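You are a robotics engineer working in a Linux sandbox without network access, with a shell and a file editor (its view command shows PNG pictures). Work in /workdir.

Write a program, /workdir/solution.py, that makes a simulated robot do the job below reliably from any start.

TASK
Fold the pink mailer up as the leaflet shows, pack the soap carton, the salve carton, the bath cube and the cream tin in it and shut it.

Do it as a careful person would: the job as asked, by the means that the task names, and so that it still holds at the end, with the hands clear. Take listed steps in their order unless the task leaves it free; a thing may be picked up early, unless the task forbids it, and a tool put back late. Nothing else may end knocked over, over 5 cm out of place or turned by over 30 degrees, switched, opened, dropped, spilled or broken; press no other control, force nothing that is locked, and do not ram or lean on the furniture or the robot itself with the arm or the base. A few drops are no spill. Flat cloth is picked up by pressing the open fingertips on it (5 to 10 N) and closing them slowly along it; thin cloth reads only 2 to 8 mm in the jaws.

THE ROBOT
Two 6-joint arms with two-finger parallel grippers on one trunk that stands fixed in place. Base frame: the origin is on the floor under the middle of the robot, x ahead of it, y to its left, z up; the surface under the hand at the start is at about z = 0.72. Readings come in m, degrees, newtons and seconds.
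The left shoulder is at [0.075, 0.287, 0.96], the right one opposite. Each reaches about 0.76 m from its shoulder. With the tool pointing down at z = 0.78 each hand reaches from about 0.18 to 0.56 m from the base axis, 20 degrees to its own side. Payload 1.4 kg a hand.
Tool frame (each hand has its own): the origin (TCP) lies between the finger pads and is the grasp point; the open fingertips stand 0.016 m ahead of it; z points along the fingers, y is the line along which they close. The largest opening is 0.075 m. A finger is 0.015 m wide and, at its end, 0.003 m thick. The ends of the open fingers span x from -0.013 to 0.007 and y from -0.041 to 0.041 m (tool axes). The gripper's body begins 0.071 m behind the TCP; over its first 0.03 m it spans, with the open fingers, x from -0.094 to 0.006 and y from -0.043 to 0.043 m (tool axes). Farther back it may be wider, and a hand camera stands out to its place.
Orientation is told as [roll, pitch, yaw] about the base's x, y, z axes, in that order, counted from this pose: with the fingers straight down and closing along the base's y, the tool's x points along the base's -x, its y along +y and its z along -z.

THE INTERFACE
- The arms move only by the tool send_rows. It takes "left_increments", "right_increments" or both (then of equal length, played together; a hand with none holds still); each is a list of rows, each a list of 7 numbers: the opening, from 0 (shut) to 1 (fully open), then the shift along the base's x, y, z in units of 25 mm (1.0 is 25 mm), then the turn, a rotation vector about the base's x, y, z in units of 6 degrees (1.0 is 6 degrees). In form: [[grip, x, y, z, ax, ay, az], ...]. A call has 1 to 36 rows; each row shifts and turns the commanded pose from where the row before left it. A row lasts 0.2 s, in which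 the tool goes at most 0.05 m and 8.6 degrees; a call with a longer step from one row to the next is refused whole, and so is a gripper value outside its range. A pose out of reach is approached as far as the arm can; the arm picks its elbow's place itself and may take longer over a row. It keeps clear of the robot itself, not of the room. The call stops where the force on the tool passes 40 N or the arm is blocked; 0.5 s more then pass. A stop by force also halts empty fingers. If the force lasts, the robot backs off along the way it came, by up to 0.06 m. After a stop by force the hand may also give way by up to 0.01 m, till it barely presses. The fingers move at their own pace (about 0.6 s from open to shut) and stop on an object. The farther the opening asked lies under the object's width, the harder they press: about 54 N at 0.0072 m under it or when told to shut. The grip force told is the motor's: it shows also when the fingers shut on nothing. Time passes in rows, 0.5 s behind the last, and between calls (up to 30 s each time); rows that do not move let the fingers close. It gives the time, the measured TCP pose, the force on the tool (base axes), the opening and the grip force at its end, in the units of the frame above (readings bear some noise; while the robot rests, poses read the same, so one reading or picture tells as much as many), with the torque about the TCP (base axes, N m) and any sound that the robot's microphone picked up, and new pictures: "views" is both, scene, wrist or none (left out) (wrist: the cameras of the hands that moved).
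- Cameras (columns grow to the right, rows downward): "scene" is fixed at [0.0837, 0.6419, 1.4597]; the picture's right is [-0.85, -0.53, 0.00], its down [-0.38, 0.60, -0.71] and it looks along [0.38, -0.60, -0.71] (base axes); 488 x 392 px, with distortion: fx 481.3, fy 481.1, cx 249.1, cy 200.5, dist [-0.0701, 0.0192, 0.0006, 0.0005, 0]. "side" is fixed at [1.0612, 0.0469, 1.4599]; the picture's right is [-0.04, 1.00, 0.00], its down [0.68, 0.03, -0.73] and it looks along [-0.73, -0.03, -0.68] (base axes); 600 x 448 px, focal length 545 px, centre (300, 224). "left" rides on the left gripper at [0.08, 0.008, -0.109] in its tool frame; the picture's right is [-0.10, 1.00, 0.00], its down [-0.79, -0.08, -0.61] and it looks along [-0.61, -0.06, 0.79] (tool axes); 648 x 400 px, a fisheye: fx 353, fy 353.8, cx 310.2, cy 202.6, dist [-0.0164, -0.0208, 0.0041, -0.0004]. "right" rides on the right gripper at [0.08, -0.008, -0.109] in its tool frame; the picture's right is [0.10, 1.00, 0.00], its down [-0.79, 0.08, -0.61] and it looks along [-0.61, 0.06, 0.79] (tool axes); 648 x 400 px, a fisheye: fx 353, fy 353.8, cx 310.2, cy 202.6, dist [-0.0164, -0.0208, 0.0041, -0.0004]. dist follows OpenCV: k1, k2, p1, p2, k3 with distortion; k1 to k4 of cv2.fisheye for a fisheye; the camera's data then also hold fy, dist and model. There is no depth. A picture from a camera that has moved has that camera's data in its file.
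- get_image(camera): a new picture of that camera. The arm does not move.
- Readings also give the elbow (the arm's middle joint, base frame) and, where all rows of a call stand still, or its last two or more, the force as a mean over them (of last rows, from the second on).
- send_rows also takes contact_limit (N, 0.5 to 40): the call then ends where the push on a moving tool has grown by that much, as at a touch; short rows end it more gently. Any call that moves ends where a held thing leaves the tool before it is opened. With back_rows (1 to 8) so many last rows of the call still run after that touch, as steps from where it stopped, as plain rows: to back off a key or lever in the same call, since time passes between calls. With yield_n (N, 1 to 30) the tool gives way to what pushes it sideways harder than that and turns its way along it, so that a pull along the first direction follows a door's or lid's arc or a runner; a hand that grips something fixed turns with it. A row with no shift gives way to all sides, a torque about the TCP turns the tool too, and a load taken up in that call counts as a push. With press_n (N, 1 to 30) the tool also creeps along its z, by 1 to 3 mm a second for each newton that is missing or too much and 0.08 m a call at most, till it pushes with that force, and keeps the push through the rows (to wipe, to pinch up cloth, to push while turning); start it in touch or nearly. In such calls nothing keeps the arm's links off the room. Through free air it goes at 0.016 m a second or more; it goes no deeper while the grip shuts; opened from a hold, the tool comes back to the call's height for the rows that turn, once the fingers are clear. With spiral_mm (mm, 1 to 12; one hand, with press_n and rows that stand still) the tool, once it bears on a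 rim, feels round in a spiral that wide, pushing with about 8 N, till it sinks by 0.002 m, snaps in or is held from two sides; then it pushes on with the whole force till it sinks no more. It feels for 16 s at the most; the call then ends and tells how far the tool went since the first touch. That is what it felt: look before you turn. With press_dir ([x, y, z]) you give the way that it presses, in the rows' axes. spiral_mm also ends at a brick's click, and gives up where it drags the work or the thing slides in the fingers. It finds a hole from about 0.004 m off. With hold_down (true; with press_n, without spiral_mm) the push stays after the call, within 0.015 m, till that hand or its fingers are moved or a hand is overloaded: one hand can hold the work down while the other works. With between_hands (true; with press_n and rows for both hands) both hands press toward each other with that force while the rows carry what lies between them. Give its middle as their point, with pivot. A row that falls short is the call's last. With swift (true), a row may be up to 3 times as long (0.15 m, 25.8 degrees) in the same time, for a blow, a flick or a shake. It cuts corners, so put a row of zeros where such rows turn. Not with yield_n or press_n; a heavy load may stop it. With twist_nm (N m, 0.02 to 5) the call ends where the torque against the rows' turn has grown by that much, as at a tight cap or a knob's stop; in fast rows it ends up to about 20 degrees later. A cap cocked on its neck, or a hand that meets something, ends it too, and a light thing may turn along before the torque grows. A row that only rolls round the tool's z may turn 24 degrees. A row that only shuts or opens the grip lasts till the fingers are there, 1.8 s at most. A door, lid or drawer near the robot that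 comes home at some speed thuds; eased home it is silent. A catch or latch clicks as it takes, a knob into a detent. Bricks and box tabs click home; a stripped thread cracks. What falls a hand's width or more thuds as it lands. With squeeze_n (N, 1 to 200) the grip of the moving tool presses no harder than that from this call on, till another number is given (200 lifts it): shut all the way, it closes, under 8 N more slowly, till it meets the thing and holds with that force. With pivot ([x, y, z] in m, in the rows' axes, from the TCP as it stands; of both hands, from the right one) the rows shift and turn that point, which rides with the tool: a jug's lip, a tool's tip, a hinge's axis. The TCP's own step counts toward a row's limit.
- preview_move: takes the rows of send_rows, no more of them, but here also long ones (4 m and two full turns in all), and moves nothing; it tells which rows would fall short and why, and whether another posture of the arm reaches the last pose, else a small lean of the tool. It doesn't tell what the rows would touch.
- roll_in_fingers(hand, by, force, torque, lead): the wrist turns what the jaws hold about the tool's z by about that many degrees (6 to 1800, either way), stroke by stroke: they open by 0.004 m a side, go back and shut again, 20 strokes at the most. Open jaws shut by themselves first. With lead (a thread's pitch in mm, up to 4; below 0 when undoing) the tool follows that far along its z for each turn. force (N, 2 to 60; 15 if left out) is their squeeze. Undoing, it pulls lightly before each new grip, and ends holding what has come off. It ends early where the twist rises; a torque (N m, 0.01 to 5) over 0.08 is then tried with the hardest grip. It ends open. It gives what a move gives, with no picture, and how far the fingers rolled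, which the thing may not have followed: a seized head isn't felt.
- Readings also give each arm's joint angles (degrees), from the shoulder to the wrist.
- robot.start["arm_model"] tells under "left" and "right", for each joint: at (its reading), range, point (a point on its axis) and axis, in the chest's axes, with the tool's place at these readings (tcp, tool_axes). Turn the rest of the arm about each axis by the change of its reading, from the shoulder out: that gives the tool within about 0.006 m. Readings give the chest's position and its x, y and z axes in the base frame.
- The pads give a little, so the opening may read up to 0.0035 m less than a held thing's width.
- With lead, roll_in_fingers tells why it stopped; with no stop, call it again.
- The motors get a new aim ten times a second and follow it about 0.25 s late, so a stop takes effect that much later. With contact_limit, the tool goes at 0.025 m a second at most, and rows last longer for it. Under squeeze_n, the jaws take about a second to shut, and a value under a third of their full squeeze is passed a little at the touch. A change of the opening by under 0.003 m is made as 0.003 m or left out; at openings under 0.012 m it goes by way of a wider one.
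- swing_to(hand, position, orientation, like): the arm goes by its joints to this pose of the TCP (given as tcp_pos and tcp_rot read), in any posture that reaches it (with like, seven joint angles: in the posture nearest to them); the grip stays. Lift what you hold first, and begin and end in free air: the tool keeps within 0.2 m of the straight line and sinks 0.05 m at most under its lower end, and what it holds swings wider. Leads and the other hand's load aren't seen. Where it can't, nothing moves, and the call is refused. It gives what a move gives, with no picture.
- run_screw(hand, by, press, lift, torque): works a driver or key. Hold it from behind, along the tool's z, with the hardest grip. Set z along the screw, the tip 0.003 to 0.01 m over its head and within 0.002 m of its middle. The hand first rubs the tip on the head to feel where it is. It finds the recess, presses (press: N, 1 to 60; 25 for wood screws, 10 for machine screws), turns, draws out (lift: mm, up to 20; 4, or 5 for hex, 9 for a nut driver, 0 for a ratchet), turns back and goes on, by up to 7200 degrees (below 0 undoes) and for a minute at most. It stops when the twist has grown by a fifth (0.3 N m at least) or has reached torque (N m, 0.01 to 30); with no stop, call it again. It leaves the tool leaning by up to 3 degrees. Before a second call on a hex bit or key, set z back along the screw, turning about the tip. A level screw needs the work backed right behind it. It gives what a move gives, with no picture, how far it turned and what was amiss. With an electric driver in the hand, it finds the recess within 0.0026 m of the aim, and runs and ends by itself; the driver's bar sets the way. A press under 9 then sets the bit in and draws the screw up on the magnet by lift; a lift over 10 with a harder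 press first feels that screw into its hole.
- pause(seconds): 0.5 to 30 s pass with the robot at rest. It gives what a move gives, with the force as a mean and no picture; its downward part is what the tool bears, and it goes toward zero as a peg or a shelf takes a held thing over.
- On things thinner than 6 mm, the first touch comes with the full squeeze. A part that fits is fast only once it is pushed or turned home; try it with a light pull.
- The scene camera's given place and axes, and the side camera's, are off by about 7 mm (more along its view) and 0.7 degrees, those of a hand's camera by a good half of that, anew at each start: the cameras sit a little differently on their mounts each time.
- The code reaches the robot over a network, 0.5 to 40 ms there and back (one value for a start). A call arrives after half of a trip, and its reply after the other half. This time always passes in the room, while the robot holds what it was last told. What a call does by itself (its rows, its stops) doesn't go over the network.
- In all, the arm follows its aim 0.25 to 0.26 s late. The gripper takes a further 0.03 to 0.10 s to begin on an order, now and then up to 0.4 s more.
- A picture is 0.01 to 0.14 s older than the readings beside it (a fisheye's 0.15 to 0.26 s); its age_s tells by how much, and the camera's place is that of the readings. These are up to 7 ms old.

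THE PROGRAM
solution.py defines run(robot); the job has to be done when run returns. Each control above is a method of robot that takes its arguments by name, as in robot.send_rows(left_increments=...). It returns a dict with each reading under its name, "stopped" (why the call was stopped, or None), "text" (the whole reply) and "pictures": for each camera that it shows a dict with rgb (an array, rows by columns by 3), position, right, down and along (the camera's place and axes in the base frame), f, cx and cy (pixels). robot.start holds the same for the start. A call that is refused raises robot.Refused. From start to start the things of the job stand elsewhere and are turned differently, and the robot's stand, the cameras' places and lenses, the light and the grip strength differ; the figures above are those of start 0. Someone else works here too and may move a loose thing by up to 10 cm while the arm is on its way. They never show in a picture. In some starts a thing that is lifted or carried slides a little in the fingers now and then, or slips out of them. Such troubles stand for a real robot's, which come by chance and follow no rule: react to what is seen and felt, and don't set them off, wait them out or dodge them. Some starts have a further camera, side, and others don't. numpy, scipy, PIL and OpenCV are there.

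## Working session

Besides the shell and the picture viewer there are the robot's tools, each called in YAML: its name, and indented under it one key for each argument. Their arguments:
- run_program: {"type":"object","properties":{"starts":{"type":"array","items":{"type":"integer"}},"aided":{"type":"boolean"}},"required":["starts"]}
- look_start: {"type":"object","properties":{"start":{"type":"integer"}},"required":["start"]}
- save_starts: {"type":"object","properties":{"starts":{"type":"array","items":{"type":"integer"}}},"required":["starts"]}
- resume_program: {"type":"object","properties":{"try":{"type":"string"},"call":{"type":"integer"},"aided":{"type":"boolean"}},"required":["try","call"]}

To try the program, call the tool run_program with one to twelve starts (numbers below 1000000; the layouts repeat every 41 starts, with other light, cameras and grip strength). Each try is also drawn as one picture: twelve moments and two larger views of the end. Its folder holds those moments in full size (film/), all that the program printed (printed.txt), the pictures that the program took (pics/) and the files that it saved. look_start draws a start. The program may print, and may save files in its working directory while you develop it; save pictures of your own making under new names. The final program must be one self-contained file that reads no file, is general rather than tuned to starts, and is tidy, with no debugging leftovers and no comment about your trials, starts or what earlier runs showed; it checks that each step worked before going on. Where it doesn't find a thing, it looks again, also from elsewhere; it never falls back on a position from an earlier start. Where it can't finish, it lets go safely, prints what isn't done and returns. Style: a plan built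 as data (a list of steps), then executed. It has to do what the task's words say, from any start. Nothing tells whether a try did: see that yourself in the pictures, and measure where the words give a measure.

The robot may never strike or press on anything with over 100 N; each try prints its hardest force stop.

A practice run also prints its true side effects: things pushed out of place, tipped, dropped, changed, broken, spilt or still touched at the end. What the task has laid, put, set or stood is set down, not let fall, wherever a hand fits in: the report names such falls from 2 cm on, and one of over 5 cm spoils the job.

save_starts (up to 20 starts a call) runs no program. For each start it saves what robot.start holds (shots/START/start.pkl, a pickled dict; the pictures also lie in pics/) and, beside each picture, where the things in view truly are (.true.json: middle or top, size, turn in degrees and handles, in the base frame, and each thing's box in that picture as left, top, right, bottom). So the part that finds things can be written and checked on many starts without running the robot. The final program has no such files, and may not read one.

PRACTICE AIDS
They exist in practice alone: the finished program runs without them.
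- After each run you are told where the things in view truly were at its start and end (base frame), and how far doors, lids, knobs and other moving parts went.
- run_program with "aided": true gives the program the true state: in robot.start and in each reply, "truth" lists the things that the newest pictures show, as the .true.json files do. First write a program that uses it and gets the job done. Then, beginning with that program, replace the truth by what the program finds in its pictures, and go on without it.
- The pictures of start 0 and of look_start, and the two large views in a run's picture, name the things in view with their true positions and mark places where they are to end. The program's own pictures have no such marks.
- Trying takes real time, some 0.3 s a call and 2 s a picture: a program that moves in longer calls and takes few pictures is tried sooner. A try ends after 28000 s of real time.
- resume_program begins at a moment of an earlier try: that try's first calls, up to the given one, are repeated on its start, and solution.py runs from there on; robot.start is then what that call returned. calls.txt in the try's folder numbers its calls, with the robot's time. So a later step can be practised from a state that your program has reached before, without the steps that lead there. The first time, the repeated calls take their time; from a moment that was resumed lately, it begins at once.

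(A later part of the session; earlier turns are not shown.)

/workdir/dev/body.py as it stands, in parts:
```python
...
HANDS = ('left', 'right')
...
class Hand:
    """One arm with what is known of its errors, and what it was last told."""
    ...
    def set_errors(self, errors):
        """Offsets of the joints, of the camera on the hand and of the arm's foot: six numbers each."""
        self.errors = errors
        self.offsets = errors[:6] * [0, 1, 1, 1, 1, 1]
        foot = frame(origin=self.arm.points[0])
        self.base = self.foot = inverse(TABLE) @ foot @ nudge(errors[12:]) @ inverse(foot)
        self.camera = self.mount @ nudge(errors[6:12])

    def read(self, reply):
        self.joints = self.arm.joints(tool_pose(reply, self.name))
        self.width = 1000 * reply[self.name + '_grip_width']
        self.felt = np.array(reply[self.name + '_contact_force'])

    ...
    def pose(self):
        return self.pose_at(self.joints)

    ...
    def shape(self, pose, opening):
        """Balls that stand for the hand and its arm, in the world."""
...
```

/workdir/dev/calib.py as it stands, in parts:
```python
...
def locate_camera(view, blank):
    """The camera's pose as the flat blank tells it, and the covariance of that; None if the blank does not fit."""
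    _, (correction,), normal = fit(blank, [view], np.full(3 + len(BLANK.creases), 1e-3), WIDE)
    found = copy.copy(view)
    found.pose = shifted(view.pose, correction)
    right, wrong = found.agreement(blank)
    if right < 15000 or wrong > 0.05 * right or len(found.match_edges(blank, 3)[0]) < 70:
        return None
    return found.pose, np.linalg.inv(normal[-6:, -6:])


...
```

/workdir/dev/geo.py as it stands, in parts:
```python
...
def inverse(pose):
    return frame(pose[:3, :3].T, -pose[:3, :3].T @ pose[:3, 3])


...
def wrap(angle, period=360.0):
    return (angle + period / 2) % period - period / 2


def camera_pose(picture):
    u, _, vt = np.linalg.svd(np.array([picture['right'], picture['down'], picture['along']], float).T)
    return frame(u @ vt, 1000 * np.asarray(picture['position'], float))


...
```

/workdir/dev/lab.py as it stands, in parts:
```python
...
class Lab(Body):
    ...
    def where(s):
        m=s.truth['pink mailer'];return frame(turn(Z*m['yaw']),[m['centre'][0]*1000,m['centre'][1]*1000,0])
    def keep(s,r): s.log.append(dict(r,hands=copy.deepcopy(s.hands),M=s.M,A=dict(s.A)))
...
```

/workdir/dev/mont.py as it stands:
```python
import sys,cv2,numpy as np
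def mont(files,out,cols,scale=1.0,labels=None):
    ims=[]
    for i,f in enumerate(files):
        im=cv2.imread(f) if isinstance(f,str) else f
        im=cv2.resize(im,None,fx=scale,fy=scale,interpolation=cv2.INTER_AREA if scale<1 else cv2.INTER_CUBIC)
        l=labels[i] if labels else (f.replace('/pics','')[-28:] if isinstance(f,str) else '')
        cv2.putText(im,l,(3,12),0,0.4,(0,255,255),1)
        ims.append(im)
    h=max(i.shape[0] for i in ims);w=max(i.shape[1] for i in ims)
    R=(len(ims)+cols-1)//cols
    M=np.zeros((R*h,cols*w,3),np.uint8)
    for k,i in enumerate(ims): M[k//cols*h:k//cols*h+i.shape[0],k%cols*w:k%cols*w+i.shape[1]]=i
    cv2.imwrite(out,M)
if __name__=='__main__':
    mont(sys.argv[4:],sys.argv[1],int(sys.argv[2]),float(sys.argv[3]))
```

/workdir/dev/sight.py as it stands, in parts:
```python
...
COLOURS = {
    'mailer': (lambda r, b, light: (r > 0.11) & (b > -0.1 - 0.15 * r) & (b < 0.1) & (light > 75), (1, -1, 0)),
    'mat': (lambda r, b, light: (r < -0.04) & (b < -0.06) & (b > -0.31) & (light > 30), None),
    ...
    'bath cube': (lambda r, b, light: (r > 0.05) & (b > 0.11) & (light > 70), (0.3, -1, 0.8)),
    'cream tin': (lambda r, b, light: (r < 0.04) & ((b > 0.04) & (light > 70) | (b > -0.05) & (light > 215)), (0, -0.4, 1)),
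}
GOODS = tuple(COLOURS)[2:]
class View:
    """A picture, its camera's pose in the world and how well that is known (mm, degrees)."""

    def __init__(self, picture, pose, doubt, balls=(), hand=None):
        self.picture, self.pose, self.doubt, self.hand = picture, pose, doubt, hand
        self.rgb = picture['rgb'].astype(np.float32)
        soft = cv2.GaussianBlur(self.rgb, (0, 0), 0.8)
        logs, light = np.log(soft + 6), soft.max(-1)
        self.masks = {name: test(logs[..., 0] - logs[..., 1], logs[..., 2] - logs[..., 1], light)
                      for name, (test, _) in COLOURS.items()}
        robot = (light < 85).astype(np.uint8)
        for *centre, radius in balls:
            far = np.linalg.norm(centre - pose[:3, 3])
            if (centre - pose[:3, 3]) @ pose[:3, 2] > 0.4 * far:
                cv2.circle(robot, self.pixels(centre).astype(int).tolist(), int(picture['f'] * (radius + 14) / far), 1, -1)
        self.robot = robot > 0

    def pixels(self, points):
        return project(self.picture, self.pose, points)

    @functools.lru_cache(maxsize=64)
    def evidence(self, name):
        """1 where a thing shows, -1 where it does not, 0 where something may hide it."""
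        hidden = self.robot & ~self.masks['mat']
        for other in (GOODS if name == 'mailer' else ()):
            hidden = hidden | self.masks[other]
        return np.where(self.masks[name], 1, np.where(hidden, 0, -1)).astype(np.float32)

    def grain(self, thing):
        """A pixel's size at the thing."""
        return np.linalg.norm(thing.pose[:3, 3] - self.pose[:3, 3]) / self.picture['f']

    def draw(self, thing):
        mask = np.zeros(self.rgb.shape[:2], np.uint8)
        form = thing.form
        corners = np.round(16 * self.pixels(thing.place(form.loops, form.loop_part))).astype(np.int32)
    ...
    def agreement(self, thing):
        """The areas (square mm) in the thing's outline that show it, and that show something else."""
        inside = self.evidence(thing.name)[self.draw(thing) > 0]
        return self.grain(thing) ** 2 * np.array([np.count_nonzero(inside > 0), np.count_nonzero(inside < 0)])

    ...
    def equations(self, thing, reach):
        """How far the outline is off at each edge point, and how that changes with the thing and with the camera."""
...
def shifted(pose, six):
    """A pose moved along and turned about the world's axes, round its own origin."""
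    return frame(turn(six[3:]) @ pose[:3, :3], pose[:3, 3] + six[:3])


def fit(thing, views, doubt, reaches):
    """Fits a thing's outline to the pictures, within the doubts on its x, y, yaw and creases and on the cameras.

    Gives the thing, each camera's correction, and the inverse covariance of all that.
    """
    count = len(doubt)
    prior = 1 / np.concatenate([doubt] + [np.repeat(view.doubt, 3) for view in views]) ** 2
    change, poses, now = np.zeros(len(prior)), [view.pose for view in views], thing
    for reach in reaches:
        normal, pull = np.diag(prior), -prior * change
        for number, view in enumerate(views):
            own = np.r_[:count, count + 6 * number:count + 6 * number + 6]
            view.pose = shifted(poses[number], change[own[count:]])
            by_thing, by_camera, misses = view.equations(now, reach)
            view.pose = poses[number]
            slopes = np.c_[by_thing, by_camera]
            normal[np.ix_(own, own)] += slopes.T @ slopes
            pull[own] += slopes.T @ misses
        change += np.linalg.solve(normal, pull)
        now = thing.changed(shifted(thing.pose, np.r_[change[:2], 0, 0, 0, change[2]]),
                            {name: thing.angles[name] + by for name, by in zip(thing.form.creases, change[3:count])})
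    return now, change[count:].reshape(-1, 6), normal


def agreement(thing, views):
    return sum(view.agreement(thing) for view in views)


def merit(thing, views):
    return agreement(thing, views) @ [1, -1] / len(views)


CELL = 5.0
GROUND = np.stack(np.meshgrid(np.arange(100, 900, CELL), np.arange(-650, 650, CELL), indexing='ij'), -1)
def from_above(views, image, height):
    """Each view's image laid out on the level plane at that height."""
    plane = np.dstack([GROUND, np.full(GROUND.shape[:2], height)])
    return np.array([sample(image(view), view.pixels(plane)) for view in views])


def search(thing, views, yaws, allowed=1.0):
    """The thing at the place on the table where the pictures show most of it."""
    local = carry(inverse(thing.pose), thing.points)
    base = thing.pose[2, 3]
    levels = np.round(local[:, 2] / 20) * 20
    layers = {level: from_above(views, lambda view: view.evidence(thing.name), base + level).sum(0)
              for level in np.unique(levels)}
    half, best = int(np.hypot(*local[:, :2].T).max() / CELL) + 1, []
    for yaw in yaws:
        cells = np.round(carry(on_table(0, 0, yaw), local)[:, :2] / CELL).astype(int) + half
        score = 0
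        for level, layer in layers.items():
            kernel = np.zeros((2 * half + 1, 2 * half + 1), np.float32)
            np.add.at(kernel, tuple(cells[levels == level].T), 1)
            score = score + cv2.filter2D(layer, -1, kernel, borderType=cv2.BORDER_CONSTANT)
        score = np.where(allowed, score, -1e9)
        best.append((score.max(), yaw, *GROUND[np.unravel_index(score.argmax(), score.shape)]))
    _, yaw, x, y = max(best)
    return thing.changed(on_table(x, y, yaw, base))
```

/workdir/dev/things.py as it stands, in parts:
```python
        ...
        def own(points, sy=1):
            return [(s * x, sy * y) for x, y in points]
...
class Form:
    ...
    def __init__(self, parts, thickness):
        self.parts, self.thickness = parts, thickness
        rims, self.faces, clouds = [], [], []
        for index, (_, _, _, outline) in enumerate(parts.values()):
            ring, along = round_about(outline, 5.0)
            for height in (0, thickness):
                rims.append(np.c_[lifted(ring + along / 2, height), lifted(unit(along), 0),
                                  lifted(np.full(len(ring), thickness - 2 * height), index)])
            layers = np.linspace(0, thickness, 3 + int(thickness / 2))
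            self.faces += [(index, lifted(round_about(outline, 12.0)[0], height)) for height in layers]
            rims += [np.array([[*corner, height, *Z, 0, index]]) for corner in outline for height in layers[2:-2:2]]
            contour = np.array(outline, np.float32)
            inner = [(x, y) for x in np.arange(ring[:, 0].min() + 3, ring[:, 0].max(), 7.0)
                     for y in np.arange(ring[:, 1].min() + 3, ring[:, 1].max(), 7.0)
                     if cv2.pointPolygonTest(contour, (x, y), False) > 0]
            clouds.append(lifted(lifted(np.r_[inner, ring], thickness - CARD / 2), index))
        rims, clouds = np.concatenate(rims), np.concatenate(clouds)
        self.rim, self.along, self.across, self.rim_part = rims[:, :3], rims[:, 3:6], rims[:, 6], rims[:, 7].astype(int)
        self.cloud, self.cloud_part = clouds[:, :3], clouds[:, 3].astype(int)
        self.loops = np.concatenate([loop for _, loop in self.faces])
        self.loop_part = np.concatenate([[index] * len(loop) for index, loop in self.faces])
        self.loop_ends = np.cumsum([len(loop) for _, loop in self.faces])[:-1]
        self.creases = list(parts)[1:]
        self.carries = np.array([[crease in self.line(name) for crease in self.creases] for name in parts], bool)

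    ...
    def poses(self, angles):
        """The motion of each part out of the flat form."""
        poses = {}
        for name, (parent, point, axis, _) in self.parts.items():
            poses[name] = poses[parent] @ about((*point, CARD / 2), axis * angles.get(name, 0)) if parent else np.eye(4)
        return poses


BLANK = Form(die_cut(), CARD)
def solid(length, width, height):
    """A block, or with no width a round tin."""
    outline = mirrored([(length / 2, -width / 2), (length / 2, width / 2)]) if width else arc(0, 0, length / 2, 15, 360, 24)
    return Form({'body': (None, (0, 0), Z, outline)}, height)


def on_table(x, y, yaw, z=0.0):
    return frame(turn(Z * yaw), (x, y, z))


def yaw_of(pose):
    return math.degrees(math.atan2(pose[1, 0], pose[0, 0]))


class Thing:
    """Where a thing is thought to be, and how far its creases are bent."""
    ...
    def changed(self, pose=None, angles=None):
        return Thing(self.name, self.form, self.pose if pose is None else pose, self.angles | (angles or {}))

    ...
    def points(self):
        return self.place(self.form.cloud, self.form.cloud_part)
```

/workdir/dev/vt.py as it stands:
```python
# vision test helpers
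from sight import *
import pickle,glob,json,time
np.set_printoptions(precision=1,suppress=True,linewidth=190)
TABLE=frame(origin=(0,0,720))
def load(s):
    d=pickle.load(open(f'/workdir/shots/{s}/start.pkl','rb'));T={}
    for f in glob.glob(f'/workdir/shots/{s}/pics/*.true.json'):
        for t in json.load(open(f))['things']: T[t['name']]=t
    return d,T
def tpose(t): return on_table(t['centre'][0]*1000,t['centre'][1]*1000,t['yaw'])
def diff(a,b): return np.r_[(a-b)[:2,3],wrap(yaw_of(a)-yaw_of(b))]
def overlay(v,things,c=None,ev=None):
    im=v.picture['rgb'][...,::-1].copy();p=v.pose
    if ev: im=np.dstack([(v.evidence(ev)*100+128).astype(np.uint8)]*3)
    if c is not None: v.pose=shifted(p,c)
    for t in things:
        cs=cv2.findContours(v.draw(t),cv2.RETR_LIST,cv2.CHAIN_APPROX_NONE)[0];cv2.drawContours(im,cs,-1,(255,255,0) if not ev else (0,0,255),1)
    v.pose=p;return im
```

View /tmp/a.png

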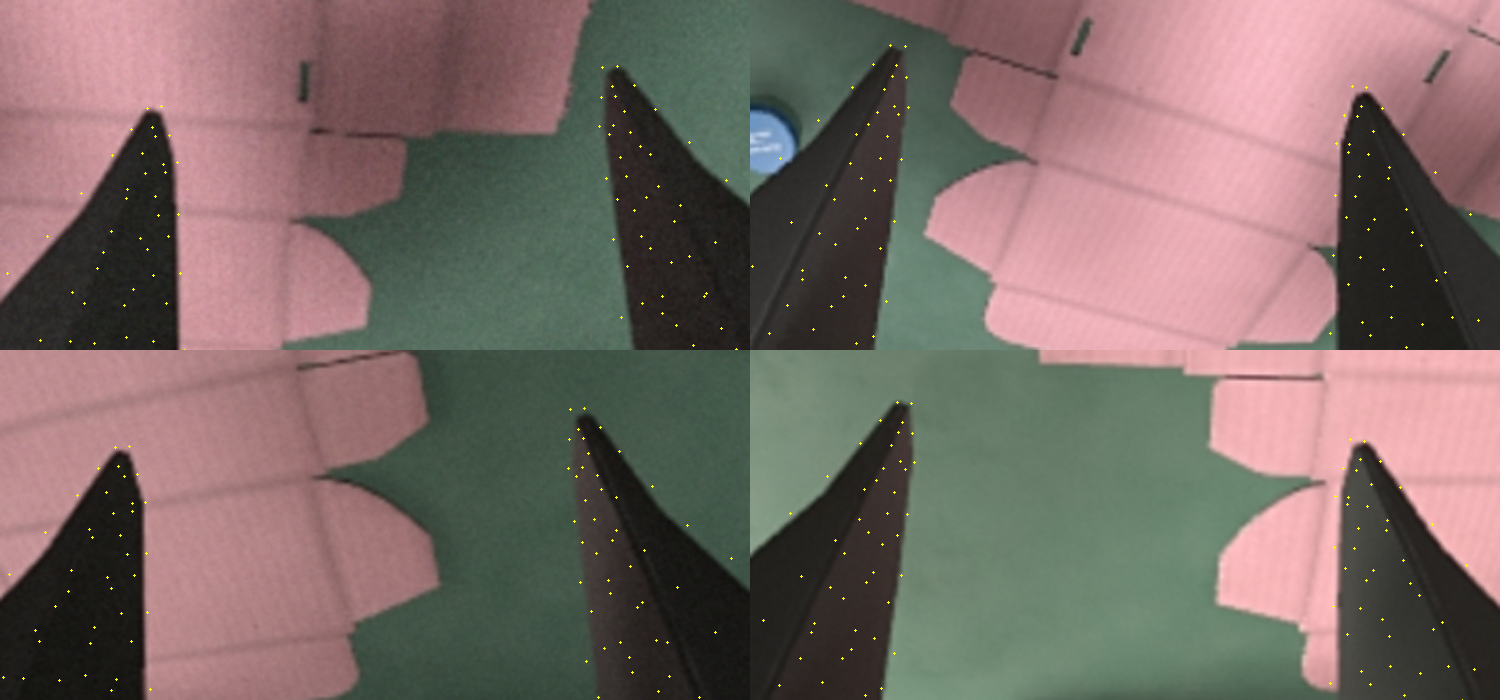

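```bash
cd /workdir/dev; cat >> sight.py <<'E'


def try_angles(thing, views, creases):
    """The thing with these creases bent as suits the pictures best; in doubt they stay."""
    for crease in creases:
        options = [thing] + [thing.changed(angles={crease: angle}) for angle in range(-10, 131, 10)]
        thing = max(options, key=lambda option: merit(option, views) - 60 * (option is not options[0])
                    - abs(option.angles[crease] - options[0].angles[crease]))
    return thing


def follow(expected, views, loose=()):
    """Fits the mailer near where it is expected, or anywhere if it is not there. Gives it and the cameras' corrections."""
    doubt = [12, 12, 5] + [25 if crease in loose else 3 for crease in BLANK.creases]

    def settle(guess, rounds):
        guess = fit(guess, views, np.minimum(doubt, 12), (20, 14, 10))[0]
        for _ in range(rounds):
            guess = try_angles(guess, views, loose)
        guess = guess.changed(angles={name: angle for name, angle in expected.angles.items() if name not in loose})
        return fit(guess, views, doubt, (14, 10, 7, 5, 4, 3, 3))[:2]

    found = settle(expected, 1)
    right, wrong = agreement(found[0], views)
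    if wrong > 0.06 * right:
        yaws = yaw_of(expected.pose) + np.arange(-60, 61, 5)
        found = max(found, settle(search(expected, views, yaws), 2), settle(try_angles(expected, views, loose), 2),
                    key=lambda result: merit(result[0], views))
    return found
E
cat >> vt.py <<'E'
def tname(k):
    k=k[12:];return k.replace('wall top','top').replace('lid wing','wing').replace(' flap','').replace(' wall','')
def tangles(truth): return {tname(t['name']):t['now'] for t in truth if 'now' in t}
def oldname(k): return {'R':'right ','L':'left '}[k[-1]]+k[:-1] if k[-1] in 'RL' else k
E
cat > /tmp/t.py <<'E'
from vt import *
from calib import *
import lab
old=pickle.load(open('cal.pkl','rb'));L=pickle.load(open('../runs/085_start37/log.pkl','rb'));rng=np.random.default_rng(0)
H={n:Hand(n,L[0]) for n in HANDS}
for n,h in H.items(): h.set_errors(old['37',n])
m0=Thing('mailer',BLANK,L[0]['M']);F={c:locate_camera(View(L[0]['pictures'][c],inverse(TABLE)@camera_pose(L[0]['pictures'][c]),(7,.7)),m0)[0] for c in ('scene','side')}
G=[];last=None
for i,r in enumerate(L):
    if 'left_tcp_pos' in r: last=i
    elif r.get('pictures'):
        if G and G[-1][0]==last: G[-1][1].append(i)
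        else: G.append((last,[i]))
ims=[]
for k,I in G:
    for h in H.values(): h.read(L[k])
    balls={n:h.shape(h.pose,h.width) for n,h in H.items()};V=[];tr=[]
    for i in I:
        tr+=L[i]['truth']
        for c,p in L[i]['pictures'].items():
            b=np.concatenate([b[::1] for n,b in balls.items() if n!=c]);b=b[(b[:,3]>0)|(np.arange(len(b))%5==0)]
            V.append(View(p,H[c].pose@H[c].camera,(1.5,.4),b,H[c]) if c in H else View(p,F[c],(.7,.1),b))
    T=[t for t in tr if t['name']=='pink mailer']
    if not T: continue
    A={oldname(a):b for a,b in L[I[-1]]['A'].items()};A0={oldname(a):b for a,b in L[k]['A'].items()};t=Thing('mailer',BLANK,tpose(T[0]),A)
    loose=[a for a in BLANK.creases if abs(A.get(a,0)-A0.get(a,0))>6]
    g=t.changed(shifted(t.pose,np.r_[rng.normal(0,7,2),0,0,0,rng.normal(0,3)]),{a:t.angles[a]+rng.normal(0,15 if a in loose else 2) for a in BLANK.creases})
    t0=time.time();f,c=follow(g,V,loose);a=agreement(f,V)
    print(k,[list(L[i]['pictures'])[0][:2] for i in I],diff(f.pose,t.pose),'t',T[0]['tilt'],round(a[1]/a[0],2),{n:(round(t.angles[n]),round(f.angles[n])) for n in BLANK.creases if abs(f.angles[n]-t.angles[n])>(5 if n in loose else 7)},len(loose),round(time.time()-t0,1))
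    ims.append((k,overlay(V[0],[f],c[0])))
pickle.dump(ims,open('/tmp/ims.pkl','wb'))
E
python3 - < /tmp/t.py
```

```text
3 ['si'] [-0.6 -0.1 -0.4] t 0 0.01 {} 0 0.1
13 ['le'] [ 2.4 -4.1  0.3] t 0 0.01 {'left back ear': (39, 31)} 1 0.1
17 ['le'] [-0.7 -2.2 -0.7] t 0 0.02 {'left back ear': (15, 4)} 1 0.1
21 ['le'] [-0.5 -4.6 -0.6] t 0 0.01 {} 1 0.1
23 ['le'] [ 1.3 -3.1 -0.4] t 0 0.01 {} 0 0.1
25 ['le', 'si'] [ 0.1  0.4 -0.3] t 0 0.01 {} 0 0.1
30 ['si'] [-2.1  2.1 -0.1] t 5 0.01 {'back': (23, 30)} 2 0.1
33 ['si'] [-94.7 -76.7  34.6] t 1 0.44 {'left back ear': (-1, -33)} 1 0.8
36 ['si'] [-91.4 -30.8  40.4] t 0 0.21 {'left back ear': (-26, 70)} 1 0.9
38 ['si'] [-101.1  -38.9   43.1] t 0 0.16 {} 0 0.7
42 ['le'] [-3.3 -0.1 -0.9] t 0 0.01 {'left back ear': (-11, 1)} 1 0.1
44 ['le'] [-2.2 -1.1 -0.9] t 0 0.01 {} 0 0.1
46 ['le'] [-2.  -1.3 -0.9] t 0 0.01 {} 0 0.1
48 ['le'] [-1.4 -0.8 -0.4] t 0 0.01 {'back': (134, 140), 'right back ear': (-3, 10), 'left back ear': (-6, -16)} 3 0.1
50 ['le'] [-4.2  1.5 -0.7] t 0 0.01 {} 1 0.1
52 ['le', 'si'] [-2.6  0.9 -0.5] t 0 0.02 {} 0 0.1
58 ['si'] [ 0.4 -0.1 -0.5] t 0 0.02 {} 0 0.1
63 ['si'] [-0.3 -0.3 -0.3] t 0 0.02 {} 0 0.1
72 ['ri'] [-0.7  1.4 -0.3] t 0 0.01 {} 1 0.1
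80 ['ri'] [347.  455.  -11.1] t 0 0.0 {'back': (76, 100), 'right front ear': (60, -10)} 2 1.3
89 ['ri', 'si'] [-1.2 -0.1 -0.3] t 0 0.03 {} 2 0.2
93 ['ri', 'si'] [-0.5 -0.9 -0.7] t 0 0.03 {'right front ear': (-3, -16)} 1 0.1
100 ['ri'] [246.  284.   55.5] t 0 0.11 {'right back ear': (157, 140)} 1 1.3
102 ['ri'] [ 0.3 -0.  -1.1] t 0 0.03 {'right back ear': (81, 106)} 1 0.1
105 ['ri'] [ 6.1  7.1 -3.5] t 0 0.08 {'front': (66, 58), 'right front ear': (156, 173)} 2 1.5
107 ['ri', 'si'] [ 1.   1.  -1.1] t 0 0.03 {} 1 0.2
114 ['si'] [ 0.3 -0.1 -0.4] t 0 0.02 {} 0 0.1
120 ['si'] [-0.4 -0.6  0. ] t 0 0.02 {} 0 0.1
125 ['le'] [-3.7 -0.3 -0.3] t 0 0.11 {} 1 1.3
127 ['le'] [-0.2  1.3  0.3] t 0 0.01 {'left back ear': (81, 113)} 1 0.1
130 ['le'] [11.3 -3.4  4.1] t 0 0.05 {'left front ear': (157, 162)} 1 0.1
132 ['le'] [1.8 1.3 0.1] t 0 0.01 {} 1 0.1
134 ['si'] [-0.7 -0.6  0. ] t 0 0.02 {} 0 0.1
142 ['le'] [ 0.5  0.4 -0.5] t 0 0.04 {} 1 0.1
150 ['ri'] [ 0.7 -1.2 -1.1] t 0 0.02 {} 1 0.1
156 ['ri'] [ 0.7  1.9 -1. ] t 0 0.0 {} 4 0.2
158 ['ri'] [341.  420.   -5.9] t 0 0.01 {'right outer': (40, -10), 'right top': (1, -10), 'right inner': (16, -10)} 3 1.7
163 ['le'] [-3.4 -0.4 -1.1] t 0 0.0 {} 2 0.1
166 ['ri'] [ 2.7  4.6 -1.2] t 0 0.02 {'right outer': (89, 84), 'right top': (98, 88)} 4 0.2
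168 ['ri'] [ 3.5 -1.1  0.1] t 0 0.03 {'right inner': (88, 103)} 2 0.1
171 ['ri'] [ 0.4 -0.6  2.4] t 0 0.04 {'right top': (71, 77)} 2 0.1
173 ['ri'] [2.1 0.9 0.2] t 0 0.03 {} 0 0.1
175 ['ri'] [342.8 308.  -29.9] t 0 0.0 {} 0 1.3
177 ['ri'] [-3.2 -0.8 -0.6] t 0 0.04 {} 0 0.1
179 ['ri'] [2.  1.2 3.3] t 0 0.03 {} 0 0.1
181 ['ri'] [367.2 356.1 -32.6] t 0 0.0 {'right top': (80, 120), 'right inner': (100, 118)} 2 1.6
183 ['ri'] [-1.6  0.7 -0.4] t 0 0.04 {} 0 0.1
187 ['ri'] [ 0.6  0.  -0.3] t 0 0.04 {'right top': (93, 67), 'right inner': (86, 102)} 2 0.1
189 ['ri'] [ 2.   0.4 -0.1] t 0 0.02 {} 0 0.1
196 ['le'] [-7.7 -2.7  1.9] t 0 0.04 {'left inner': (27, -17)} 3 0.2
200 ['le'] [ 0.6 -0.3  0.5] t 0 0.02 {'left front ear': (89, 84), 'left top': (98, 103)} 5 0.2
206 ['le'] [ 4.6 -5.2 -0.8] t 0 0.03 {'left top': (80, 62)} 2 0.1
210 ['le'] [  4.  -14.6  -1.6] t 0 0.06 {'left top': (88, 67), 'left inner': (92, 86)} 2 0.1
212 ['si', 'le', 'ri'] [ 0.2 -0.4  0.2] t 0 0.03 {} 0 0.2
225 ['le'] [ 384.8 -310.4   40.9] t 0 0.08 {} 0 1.2
243 ['si', 'si'] [ 0.1 -2.2 -0.2] t 1 0.03 {'right wing': (172, 158)} 1 0.2
246 ['si'] [ 0.6 -0.8  0. ] t 0 0.03 {} 0 0.1
259 ['si'] [ 0.4 -1.6 -0.6] t 0 0.03 {'left wing': (172, 182)} 1 0.1
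261 ['si'] [ 0.  -1.7  0.1] t 0 0.04 {} 1 0.1
263 ['si'] [-0.8 -1.1 -0.9] t 1 0.03 {} 1 0.1
279 ['si'] [ 0.8 -1.2 -0.5] t 0 0.03 {} 1 0.1
281 ['si'] [ 0.1 -1.7 -0.5] t 0 0.03 {} 1 0.1
283 ['si'] [ 0.5 -1.5 -0.5] t 0 0.03 {'left wing': (109, 119)} 1 0.1
286 ['si'] [ 0.9 -0.9 -0.7] t 0 0.03 {} 1 0.1
290 ['si'] [-0.3  3.4 -0.5] t 0 0.01 {'lid': (43, 53)} 1 0.1
292 ['si'] [ 0.1  3.8 -0.8] t 0 0.01 {'lid': (53, 60)} 1 0.1
294 ['si'] [-0.1  1.7 -0.6] t 0 0.02 {} 0 0.1
296 ['si'] [-0.9  4.  -0.4] t 0 0.01 {} 1 0.1
298 ['si'] [ 0.7 -0.6 -0.9] t 0 0.03 {'tuck': (104, 131)} 1 0.1
300 ['si'] [-0.1  3.2 -0.9] t 0 0.02 {} 0 0.1
302 ['si'] [-0.1 -0.7 -0.3] t 0 0.03 {'tuck': (95, 110)} 2 0.1
304 ['si'] [ 0.6 -1.4 -0.2] t 0 0.03 {'tuck': (88, 96)} 2 0.1
306 ['si'] [ 0.2  4.1 -0.2] t 0 0.01 {} 0 0.1
308 ['si', 'si'] [ 0.6 -1.7 -0. ] t 0 0.03 {} 0 0.1
```

```bash
cd /workdir/dev; python3 - <<'E'
import pickle
from mont import mont
d=dict(pickle.load(open('/tmp/ims.pkl','rb')));K=[33,38,80,105,125,158,196,210,296]
mont([d[k] for k in K],'/tmp/a.png',3,.8,[str(k) for k in K])
E
```

```text
(no output)
```

View /tmp/a.png

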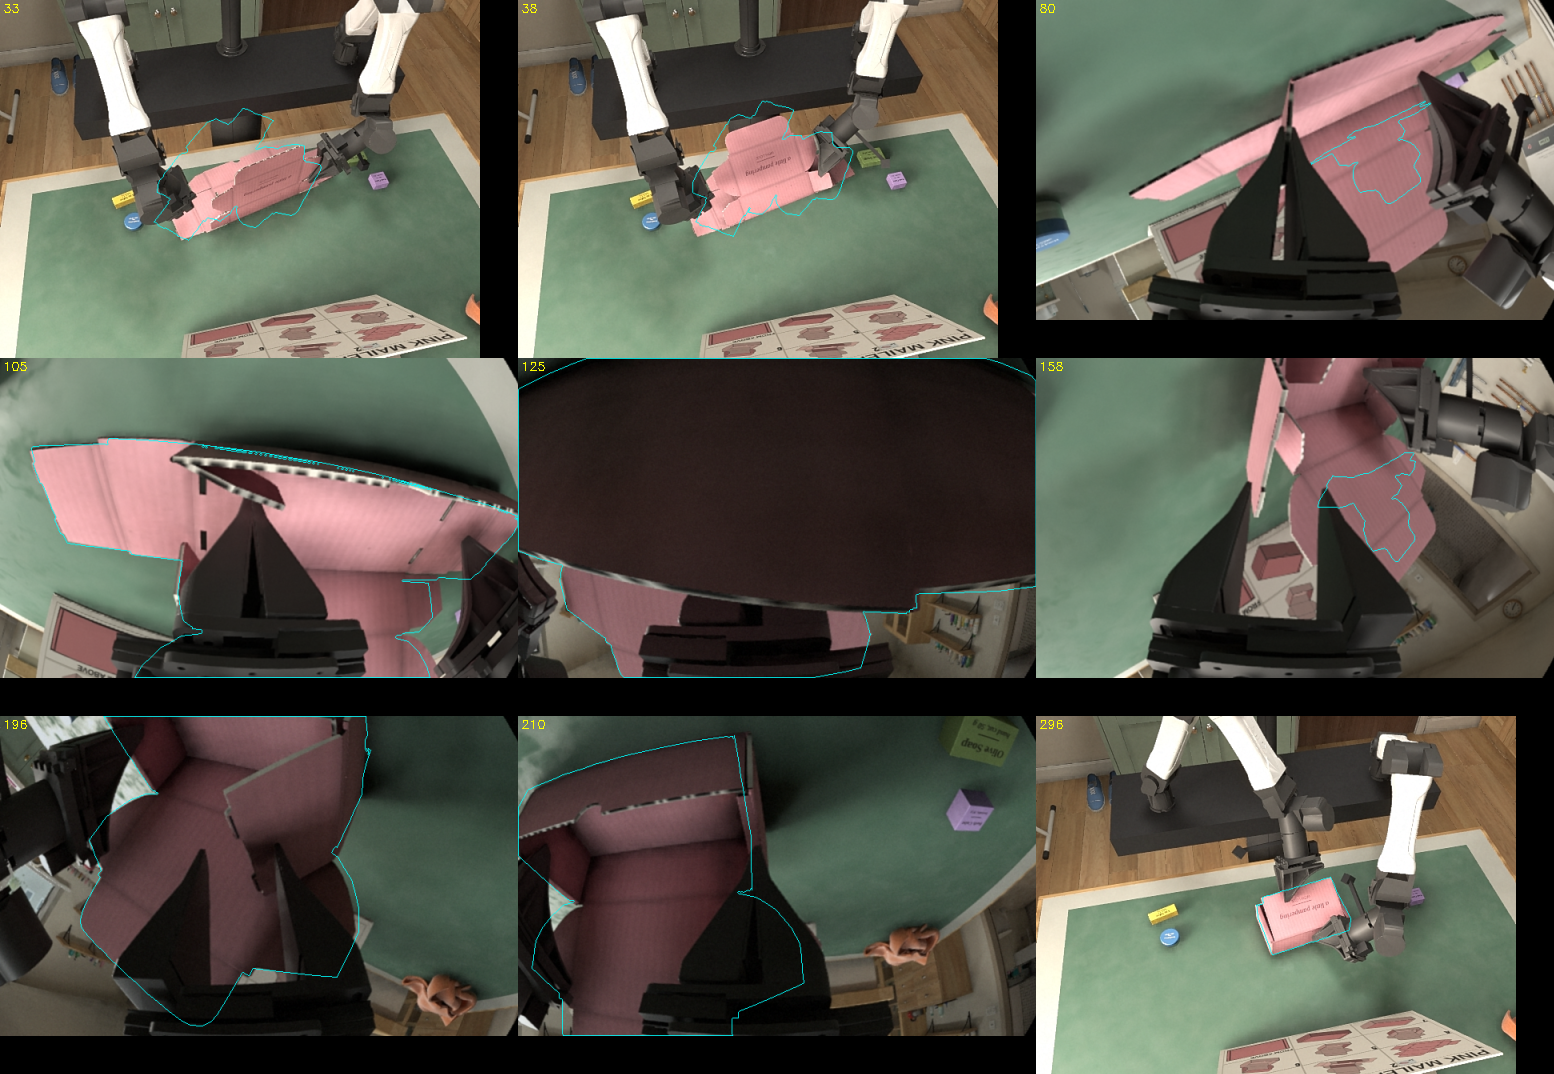

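```bash
cd /workdir/dev; python3 - <<'E'
s=open('sight.py').read()
s=s.replace("(b < 0.1) & (light > 75), (1, -1, 0))","(b < 0.1) & (light > np.where(r > 0.33, 48, 75)), (1, -1, 0))")
s=s.replace('''    def grain(self, thing):
        """A pixel's size at the thing."""
        return np.linalg.norm(thing.pose[:3, 3] - self.pose[:3, 3]) / self.picture['f']

''','')
s=s.replace("self.grain(thing)","self.grain")
s=s.replace('''    def __init__(self, picture, pose, doubt, balls=(), hand=None):
        self.picture, self.pose, self.doubt, self.hand = picture, pose, doubt, hand
''','''    def __init__(self, picture, pose, doubt, balls=(), hand=None):
        self.picture, self.pose, self.doubt, self.hand = picture, pose, doubt, hand
        self.grain = 1.25 * max(pose[2, 3], 150) / picture['f']
''')
s=s.replace('''    return thing.changed(on_table(x, y, yaw, base))
''','''    return thing.changed(on_table(x, y, yaw, base))


def near(point, radius):
    return np.linalg.norm(GROUND - point[:2], axis=-1) < radius
''')
s=s.replace('''    half, best = int(''','''    if thing.name in GOODS:
        layers = {level: layer - 0.7 * cv2.blur(layer, (19, 19)) for level, layer in layers.items()}
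    half, best = int(''')
s=s.replace('''        found = max(found, settle(search(expected, views, yaws), 2), settle(try_angles(expected, views, loose), 2),
                    key=lambda result: merit(result[0], views))
''','''        guesses = search(expected, views, yaws, near(expected.pose[:3, 3], 150)), try_angles(expected, views, loose)
        best = max((settle(guess, 2) for guess in guesses), key=lambda result: merit(result[0], views))
        if merit(best[0], views) > merit(found[0], views) + 0.02 * right / len(views):
            return best
''')
s+='''

SIZES = {'soap carton': (62, 42, 20), 'salve carton': (68, 22, 20), 'bath cube': (36, 36, 22), 'cream tin': (44, 0, 19)}


def find_item(item, views, allowed):
    """The item where the pictures show it within that part of the table, or None."""
    round_ = not SIZES[item.name][1]
    item = search(item, views, [0] if round_ else range(0, 180, 10), allowed)
    item, corrections, _ = fit(item, views, [10, 10, 0.01 if round_ else 15], (10, 7, 5, 4, 3, 3))
    areas = np.array([view.corrected(by).agreement(item) for view, by in zip(views, corrections)])
    shown = (areas[:, 0] > 250) & (areas[:, 0] > areas[:, 1])
    missed = (areas[:, 1] > 500) & (areas[:, 1] > 4 * areas[:, 0])
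    return item if shown.sum() > missed.sum() else None


def map_mat(views):
    """The cells of the table's plane that the mat covers, with whatever lies on it."""
    votes = from_above(views, lambda view: view.masks['mat'].astype(np.float32), 0).sum(0)
    mat = cv2.morphologyEx((votes > 0.5).astype(np.uint8), cv2.MORPH_OPEN, np.ones((5, 5)))
    count, labels = cv2.connectedComponents(mat)
    return labels == 1 + np.bincount(labels.ravel(), minlength=2)[1:].argmax()
'''
s=s.replace('''    def pixels(self, points):''','''    def corrected(self, by):
        view = copy.copy(self)
        view.pose = shifted(self.pose, by)
        return view

    def pixels(self, points):''')
s=s.replace('''    change, poses, now = np.zeros(len(prior)), [view.pose for view in views], thing''','''    change, now = np.zeros(len(prior)), thing''')
s=s.replace('''            view.pose = shifted(poses[number], change[own[count:]])
            by_thing, by_camera, misses = view.equations(now, reach)
            view.pose = poses[number]
''','''            by_thing, by_camera, misses = view.corrected(change[own[count:]]).equations(now, reach)
''')
s=s.replace('''    @functools.lru_cache(maxsize=64)
    def evidence(self, name):
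        """1 where a thing shows, -1 where it does not, 0 where something may hide it."""
        hidden = self.robot & ~self.masks['mat']
        for other in (GOODS if name == 'mailer' else ()):
            hidden = hidden | self.masks[other]
        return np.where(self.masks[name], 1, np.where(hidden, 0, -1)).astype(np.float32)
''','''    def evidence(self, name):
        """1 where a thing shows, -1 where it does not, 0 where something may hide it."""
        if name not in self.known:
            hidden = self.robot & ~self.masks['mat']
            for other in (GOODS if name == 'mailer' else ()):
                hidden = hidden | self.masks[other]
            self.known[name] = np.where(self.masks[name], 1, np.where(hidden, 0, -1)).astype(np.float32)
        return self.known[name]
''').replace("self.robot = robot > 0","self.robot, self.known = robot > 0, {}")
s=s.replace("for index, (_, _, _, outline)","for index, (_, _, _, outline)")
open('sight.py','w').write(s)
s=open('calib.py').read()
s=s.replace('''    found = copy.copy(view)
    found.pose = shifted(view.pose, correction)
''','''    found = view.corrected(correction)
''')
open('calib.py','w').write(s)
s=open('things.py').read()
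s=s.replace("for crease in self.creases] for name in parts], bool)","for crease in self.creases] for name in parts], bool)")
open('things.py','w').write(s)
E
cat > /tmp/t2.py <<'E'
from vt import *
from calib import *
ims=[];Es={}
for s in range(40):
    d,T=load(s);M=tpose(T['pink mailer']);m=Thing('mailer',BLANK,M);V={}
    for c,p in d['pictures'].items():
        v=View(p,inverse(TABLE)@camera_pose(p),(30,5) if c in HANDS else (7,.7));o=locate_camera(v,m)
        if o: v.pose=o[0];v.doubt=(1.5,.4);V[c]=v
    vs=list(V.values());o=[]
    mat=map_mat(vs);hull=np.zeros(mat.shape,np.uint8);cv2.fillConvexPoly(hull,cv2.convexHull(np.argwhere(mat)[:,::-1].astype(np.int32)),1)
    for n in GOODS:
        it=find_item(Thing(n,solid(*SIZES[n]),np.eye(4)),[v for c,v in V.items() if c!='side'],hull>0)
        if it is None: o.append(n[:5]+' none');continue
        e=diff(it.pose,tpose(T[n]));e[2]=wrap(e[2],{'b':90,'c':1e-9}.get(n[0],180));Es.setdefault(n,[]).append(e)
        if abs(e).max()>4: o.append(n[:5]+str(e))
    cols=np.flatnonzero(mat.any(0));edge=np.percentile([GROUND[mat[:,j].argmax(),j,0] for j in cols],30)
    print(s,len(V),'x0',round(M[0,3]),'edge',edge,*o)
    if s in (24,14,31,30,9,13,15,39):
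        im=from_above(vs,lambda v:v.rgb,0);w=(im.max(-1)>80)[...,None];im=((im*w).sum(0)/np.maximum(w.sum(0),1)).astype(np.uint8)[...,::-1].copy()
        cv2.drawContours(im,cv2.findContours(mat.astype(np.uint8),cv2.RETR_LIST,cv2.CHAIN_APPROX_NONE)[0],-1,(0,255,255),1)
        for x in range(200,900,100): im[(x-100)//5,::4]=255
        ims.append(im[::-1,::-1].copy())
for n,e in Es.items(): print(n,np.median(e,0),np.median(np.abs(e),0))
from mont import mont
mont(ims,'/tmp/a.png',3,2,list(map(str,(24,14,31,30,9,13,15,39))))
E
python3 - < /tmp/t2.py
```

```text
0 4 x0 352 edge 250.0
1 4 x0 411 edge 300.0
2 4 x0 351 edge 250.0
3 3 x0 449 edge 300.0
4 3 x0 450 edge 300.0
5 4 x0 445 edge 350.0
6 4 x0 365 edge 250.0
7 4 x0 474 edge 350.0
8 4 x0 404 edge 305.0
9 4 x0 476 edge 350.0 soap  none bath  none
10 3 x0 376 edge 255.0 salve none cream none
11 3 x0 382 edge 250.0 soap  none bath  none
12 4 x0 452 edge 350.0 cream[-4.9 -0.1 -0. ]
13 3 x0 468 edge 400.0 bath [-4.1  2.8 -1. ]
14 4 x0 309 edge 250.0
15 4 x0 461 edge 350.0
16 3 x0 399 edge 300.0
17 4 x0 448 edge 300.0
18 4 x0 397 edge 305.0
19 3 x0 420 edge 300.0 soap  none bath  none
20 4 x0 375 edge 300.0
21 4 x0 355 edge 250.0 salve[-5.  -2.  -0.1] bath  none
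22 4 x0 421 edge 300.0
23 4 x0 418 edge 300.0
24 4 x0 267 edge 200.0
25 4 x0 392 edge 255.0 salve none cream none
26 3 x0 345 edge 250.0
27 3 x0 446 edge 355.0
28 3 x0 348 edge 250.0
29 3 x0 349 edge 250.0
30 4 x0 328 edge 250.0 salve[-2.7  8.6 -0. ] cream[ 270.5 -258.1    0. ]
31 3 x0 324 edge 205.0 soap  none salve none bath  none
32 4 x0 348 edge 250.0
33 3 x0 369 edge 255.0 soap  none bath  none
34 4 x0 447 edge 350.0
35 4 x0 364 edge 250.0
36 4 x0 393 edge 300.0
37 4 x0 366 edge 250.0 cream[ 272. -264.   -0.]
38 4 x0 421 edge 300.0 cream none
39 4 x0 444 edge 350.0
soap carton [ 0.9  1.2 -0.4] [1.7 1.2 0.5]
salve carton [-1.1 -0.5  0.7] [1.9 0.7 0.8]
bath cube [ 0.9  0.6 -0.2] [1.6 0.9 0.9]
cream tin [-1.   0.4  0. ] [1.8 0.7 0. ]
```

View /tmp/a.png

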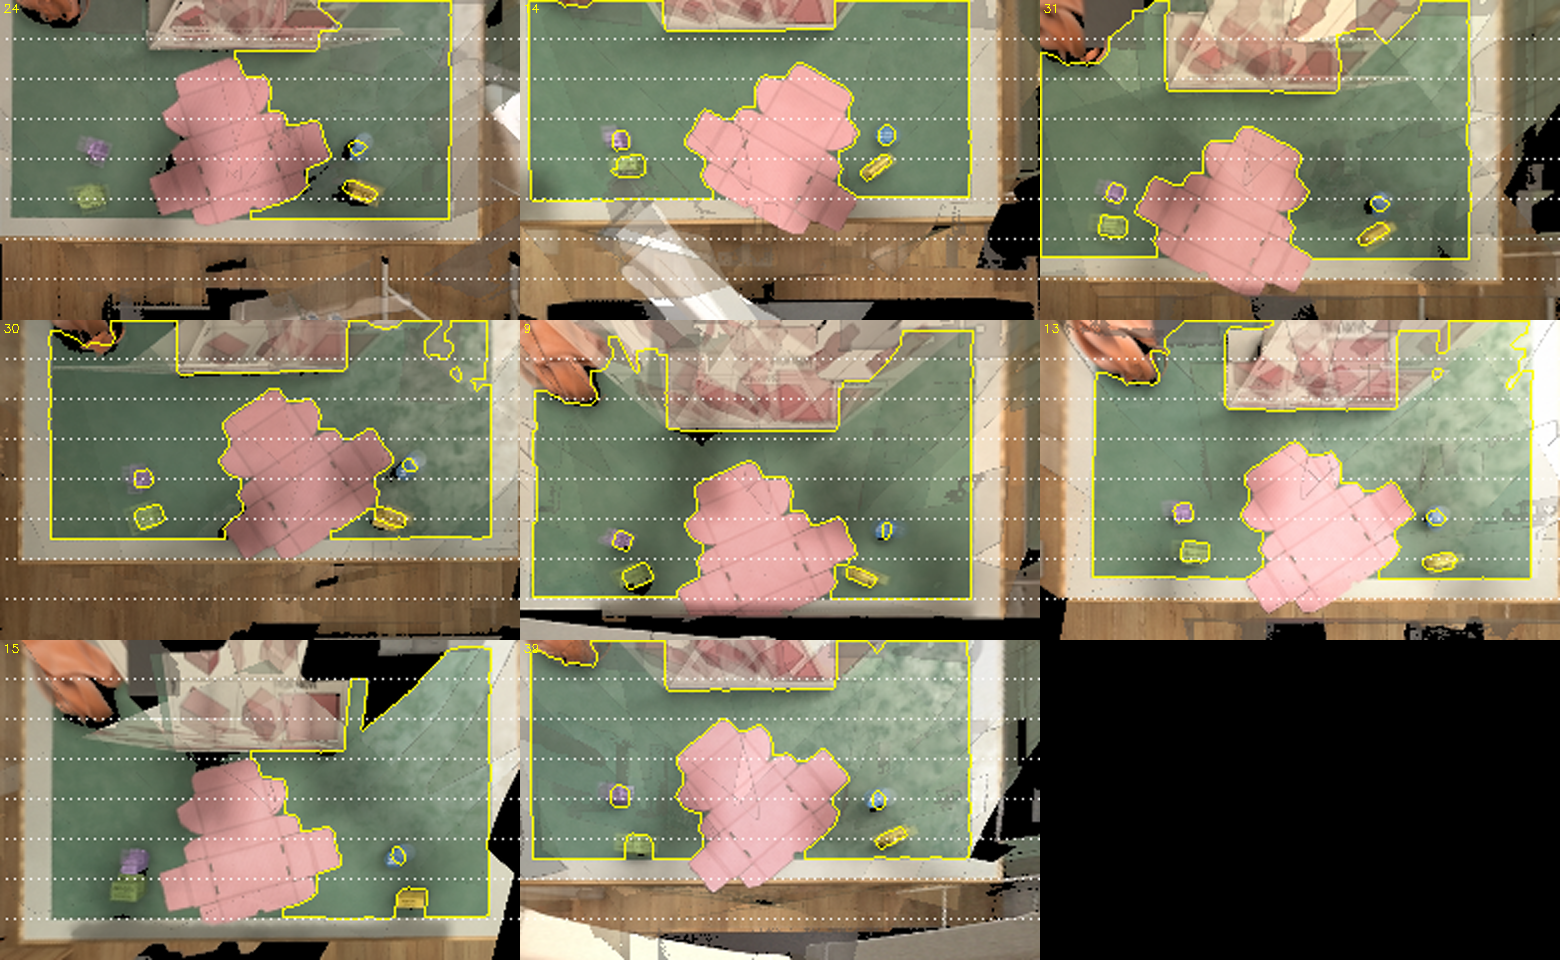

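```bash
cd /workdir/dev; python3 - <<'E'
s=open('sight.py').read()
s=s.replace("(r < 0.04) & ((b > 0.04) & (light > 70) | (b > -0.05) & (light > 215))","(r < 0.02) & (b > 0.05) & (light > 70)")
s=s.replace('''            hidden = self.robot & ~self.masks['mat']
            for other in (GOODS if name == 'mailer' else ()):
                hidden = hidden | self.masks[other]
''','''            hidden = self.robot & ~self.masks['mat']
            hidden |= self.glare if name in GOODS else np.any([self.masks[other] for other in GOODS], 0)
''').replace("self.robot, self.known = robot > 0, {}","self.robot, self.glare, self.known = robot > 0, soft.min(-1) > 200, {}")
i=s.index('def map_mat')
s=s[:i]+'''def map_table(views, blank):
    """The mat's near edge, where the free room behind the blank ends, and the mat's right and left edge."""
    mat = from_above(views, lambda view: view.masks['mat'].astype(np.float32), 0).sum(0) > 0.5
    free = mat.astype(np.uint8)
    for x, y in np.round((blank.points[:, :2] - GROUND[0, 0]) / CELL).astype(int):
        cv2.circle(free, (int(y), int(x)), 3, 1, -1)
    labels = cv2.connectedComponents(cv2.morphologyEx(free, cv2.MORPH_OPEN, np.ones((5, 5))))[1]
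    row, column = np.round((blank.pose[:2, 3] - GROUND[0, 0]) / CELL).astype(int)
    free = labels == labels[row, column]
    xs, ys, mat = GROUND[:, 0, 0], GROUND[0, :, 1], mat & free
    begins = np.percentile(xs[mat.argmax(0)][mat.any(0)], 30)
    right, left = ys[mat.sum(0) > 20][[0, -1]]
    ends = xs[len(xs) - 1 - free[::-1].argmax(0)][np.abs(ys - blank.pose[1, 3]) < 200]
    return begins, np.percentile(ends, 15), right, left
'''
open('sight.py','w').write(s)
s=open('/tmp/t2.py').read()
s=s.replace("mat=map_mat(vs);hull=np.zeros(mat.shape,np.uint8);cv2.fillConvexPoly(hull,cv2.convexHull(np.argwhere(mat)[:,::-1].astype(np.int32)),1)","tb=map_table(vs,m);hull=(GROUND[...,0]>tb[0]-30)&(GROUND[...,0]<tb[1])&(GROUND[...,1]>tb[2])&(GROUND[...,1]<tb[3])")
s=s.replace("cols=np.flatnonzero(mat.any(0));edge=np.percentile([GROUND[mat[:,j].argmax(),j,0] for j in cols],30)","edge=np.array(tb)").replace("if s in (24,","if 0 and s in (24,")
s=s[:s.index('from mont')]
open('/tmp/t2.py','w').write(s)
E
python3 - < /tmp/t2.py
```

```text
0 4 x0 352 edge [ 250.  670. -530.  575.]
1 4 x0 411 edge [ 300.  720. -480.  620.]
2 4 x0 351 edge [ 250.  670. -580.  520.]
3 3 x0 449 edge [ 300.  720. -480.  625.]
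4 3 x0 450 edge [ 300.  715. -530.  570.]
5 4 x0 445 edge [ 350.  775. -530.  570.]
6 4 x0 365 edge [ 250.  670. -575.  520.]
7 4 x0 474 edge [ 350.  770. -425.  645.]
8 4 x0 404 edge [ 300.  720. -525.  565.]
9 4 x0 476 edge [ 350.  770. -480.  615.]
10 3 x0 376 edge [ 250.  670. -485.  620.]
11 3 x0 382 edge [ 250.  670. -580.  515.]
12 4 x0 452 edge [ 350.  770. -625.  470.]
13 3 x0 468 edge [ 400.  820. -475.  625.] bath [-4.1  2.8 -1. ]
14 4 x0 309 edge [ 250.   669.2 -425.   645. ]
15 4 x0 461 edge [ 350.  765. -580.  525.]
16 3 x0 399 edge [ 300.  720. -530.  570.]
17 3 x0 448 edge [ 305.  715. -575.  520.]
18 4 x0 397 edge [ 300.  720. -475.  625.] cream none
19 3 x0 420 edge [ 300.  715. -525.  570.] bath [ 2.7 -2.7 38.6] cream[-4.1 -0.1 -0. ]
20 4 x0 375 edge [ 300.  720. -535.  570.]
21 4 x0 355 edge [ 250.  670. -425.  645.] salve[-5.  -2.  -0.1] bath  none
22 4 x0 421 edge [ 300.  715. -480.  620.]
23 4 x0 418 edge [ 300.  720. -475.  625.]
24 4 x0 267 edge [ 200.  620. -480.  615.]
25 4 x0 392 edge [ 250.  670. -580.  520.]
26 3 x0 345 edge [ 250.  670. -475.  625.]
27 3 x0 446 edge [ 350.  765. -425.  645.]
28 3 x0 348 edge [ 250.  670. -625.  470.]
29 3 x0 349 edge [ 250.  670. -530.  570.]
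30 4 x0 328 edge [ 250.   674.2 -580.   515. ] salve[-2.7  8.6 -0. ]
31 3 x0 324 edge [ 200.  620. -580.  520.] salve none
32 4 x0 348 edge [ 250.  895. -425.  645.]
33 3 x0 369 edge [ 255.  665. -525.  565.]
34 4 x0 447 edge [ 350.  770. -485.  625.]
35 4 x0 364 edge [ 250.  670. -430.  645.] cream none
36 4 x0 393 edge [ 300.  720. -535.  575.]
37 4 x0 366 edge [ 250.  670. -580.  520.]
38 4 x0 421 edge [ 300.  720. -630.  465.] cream none
39 4 x0 444 edge [ 350.  770. -475.  620.]
soap carton [ 0.9  1.2 -0.4] [1.6 1.2 0.4]
salve carton [-1.1 -0.5  0.7] [1.7 0.7 0.8]
bath cube [ 1.   0.5 -0.2] [1.6 0.6 0.8]
cream tin [-1.1  0.1 -0. ] [1.8 0.8 0. ]
```

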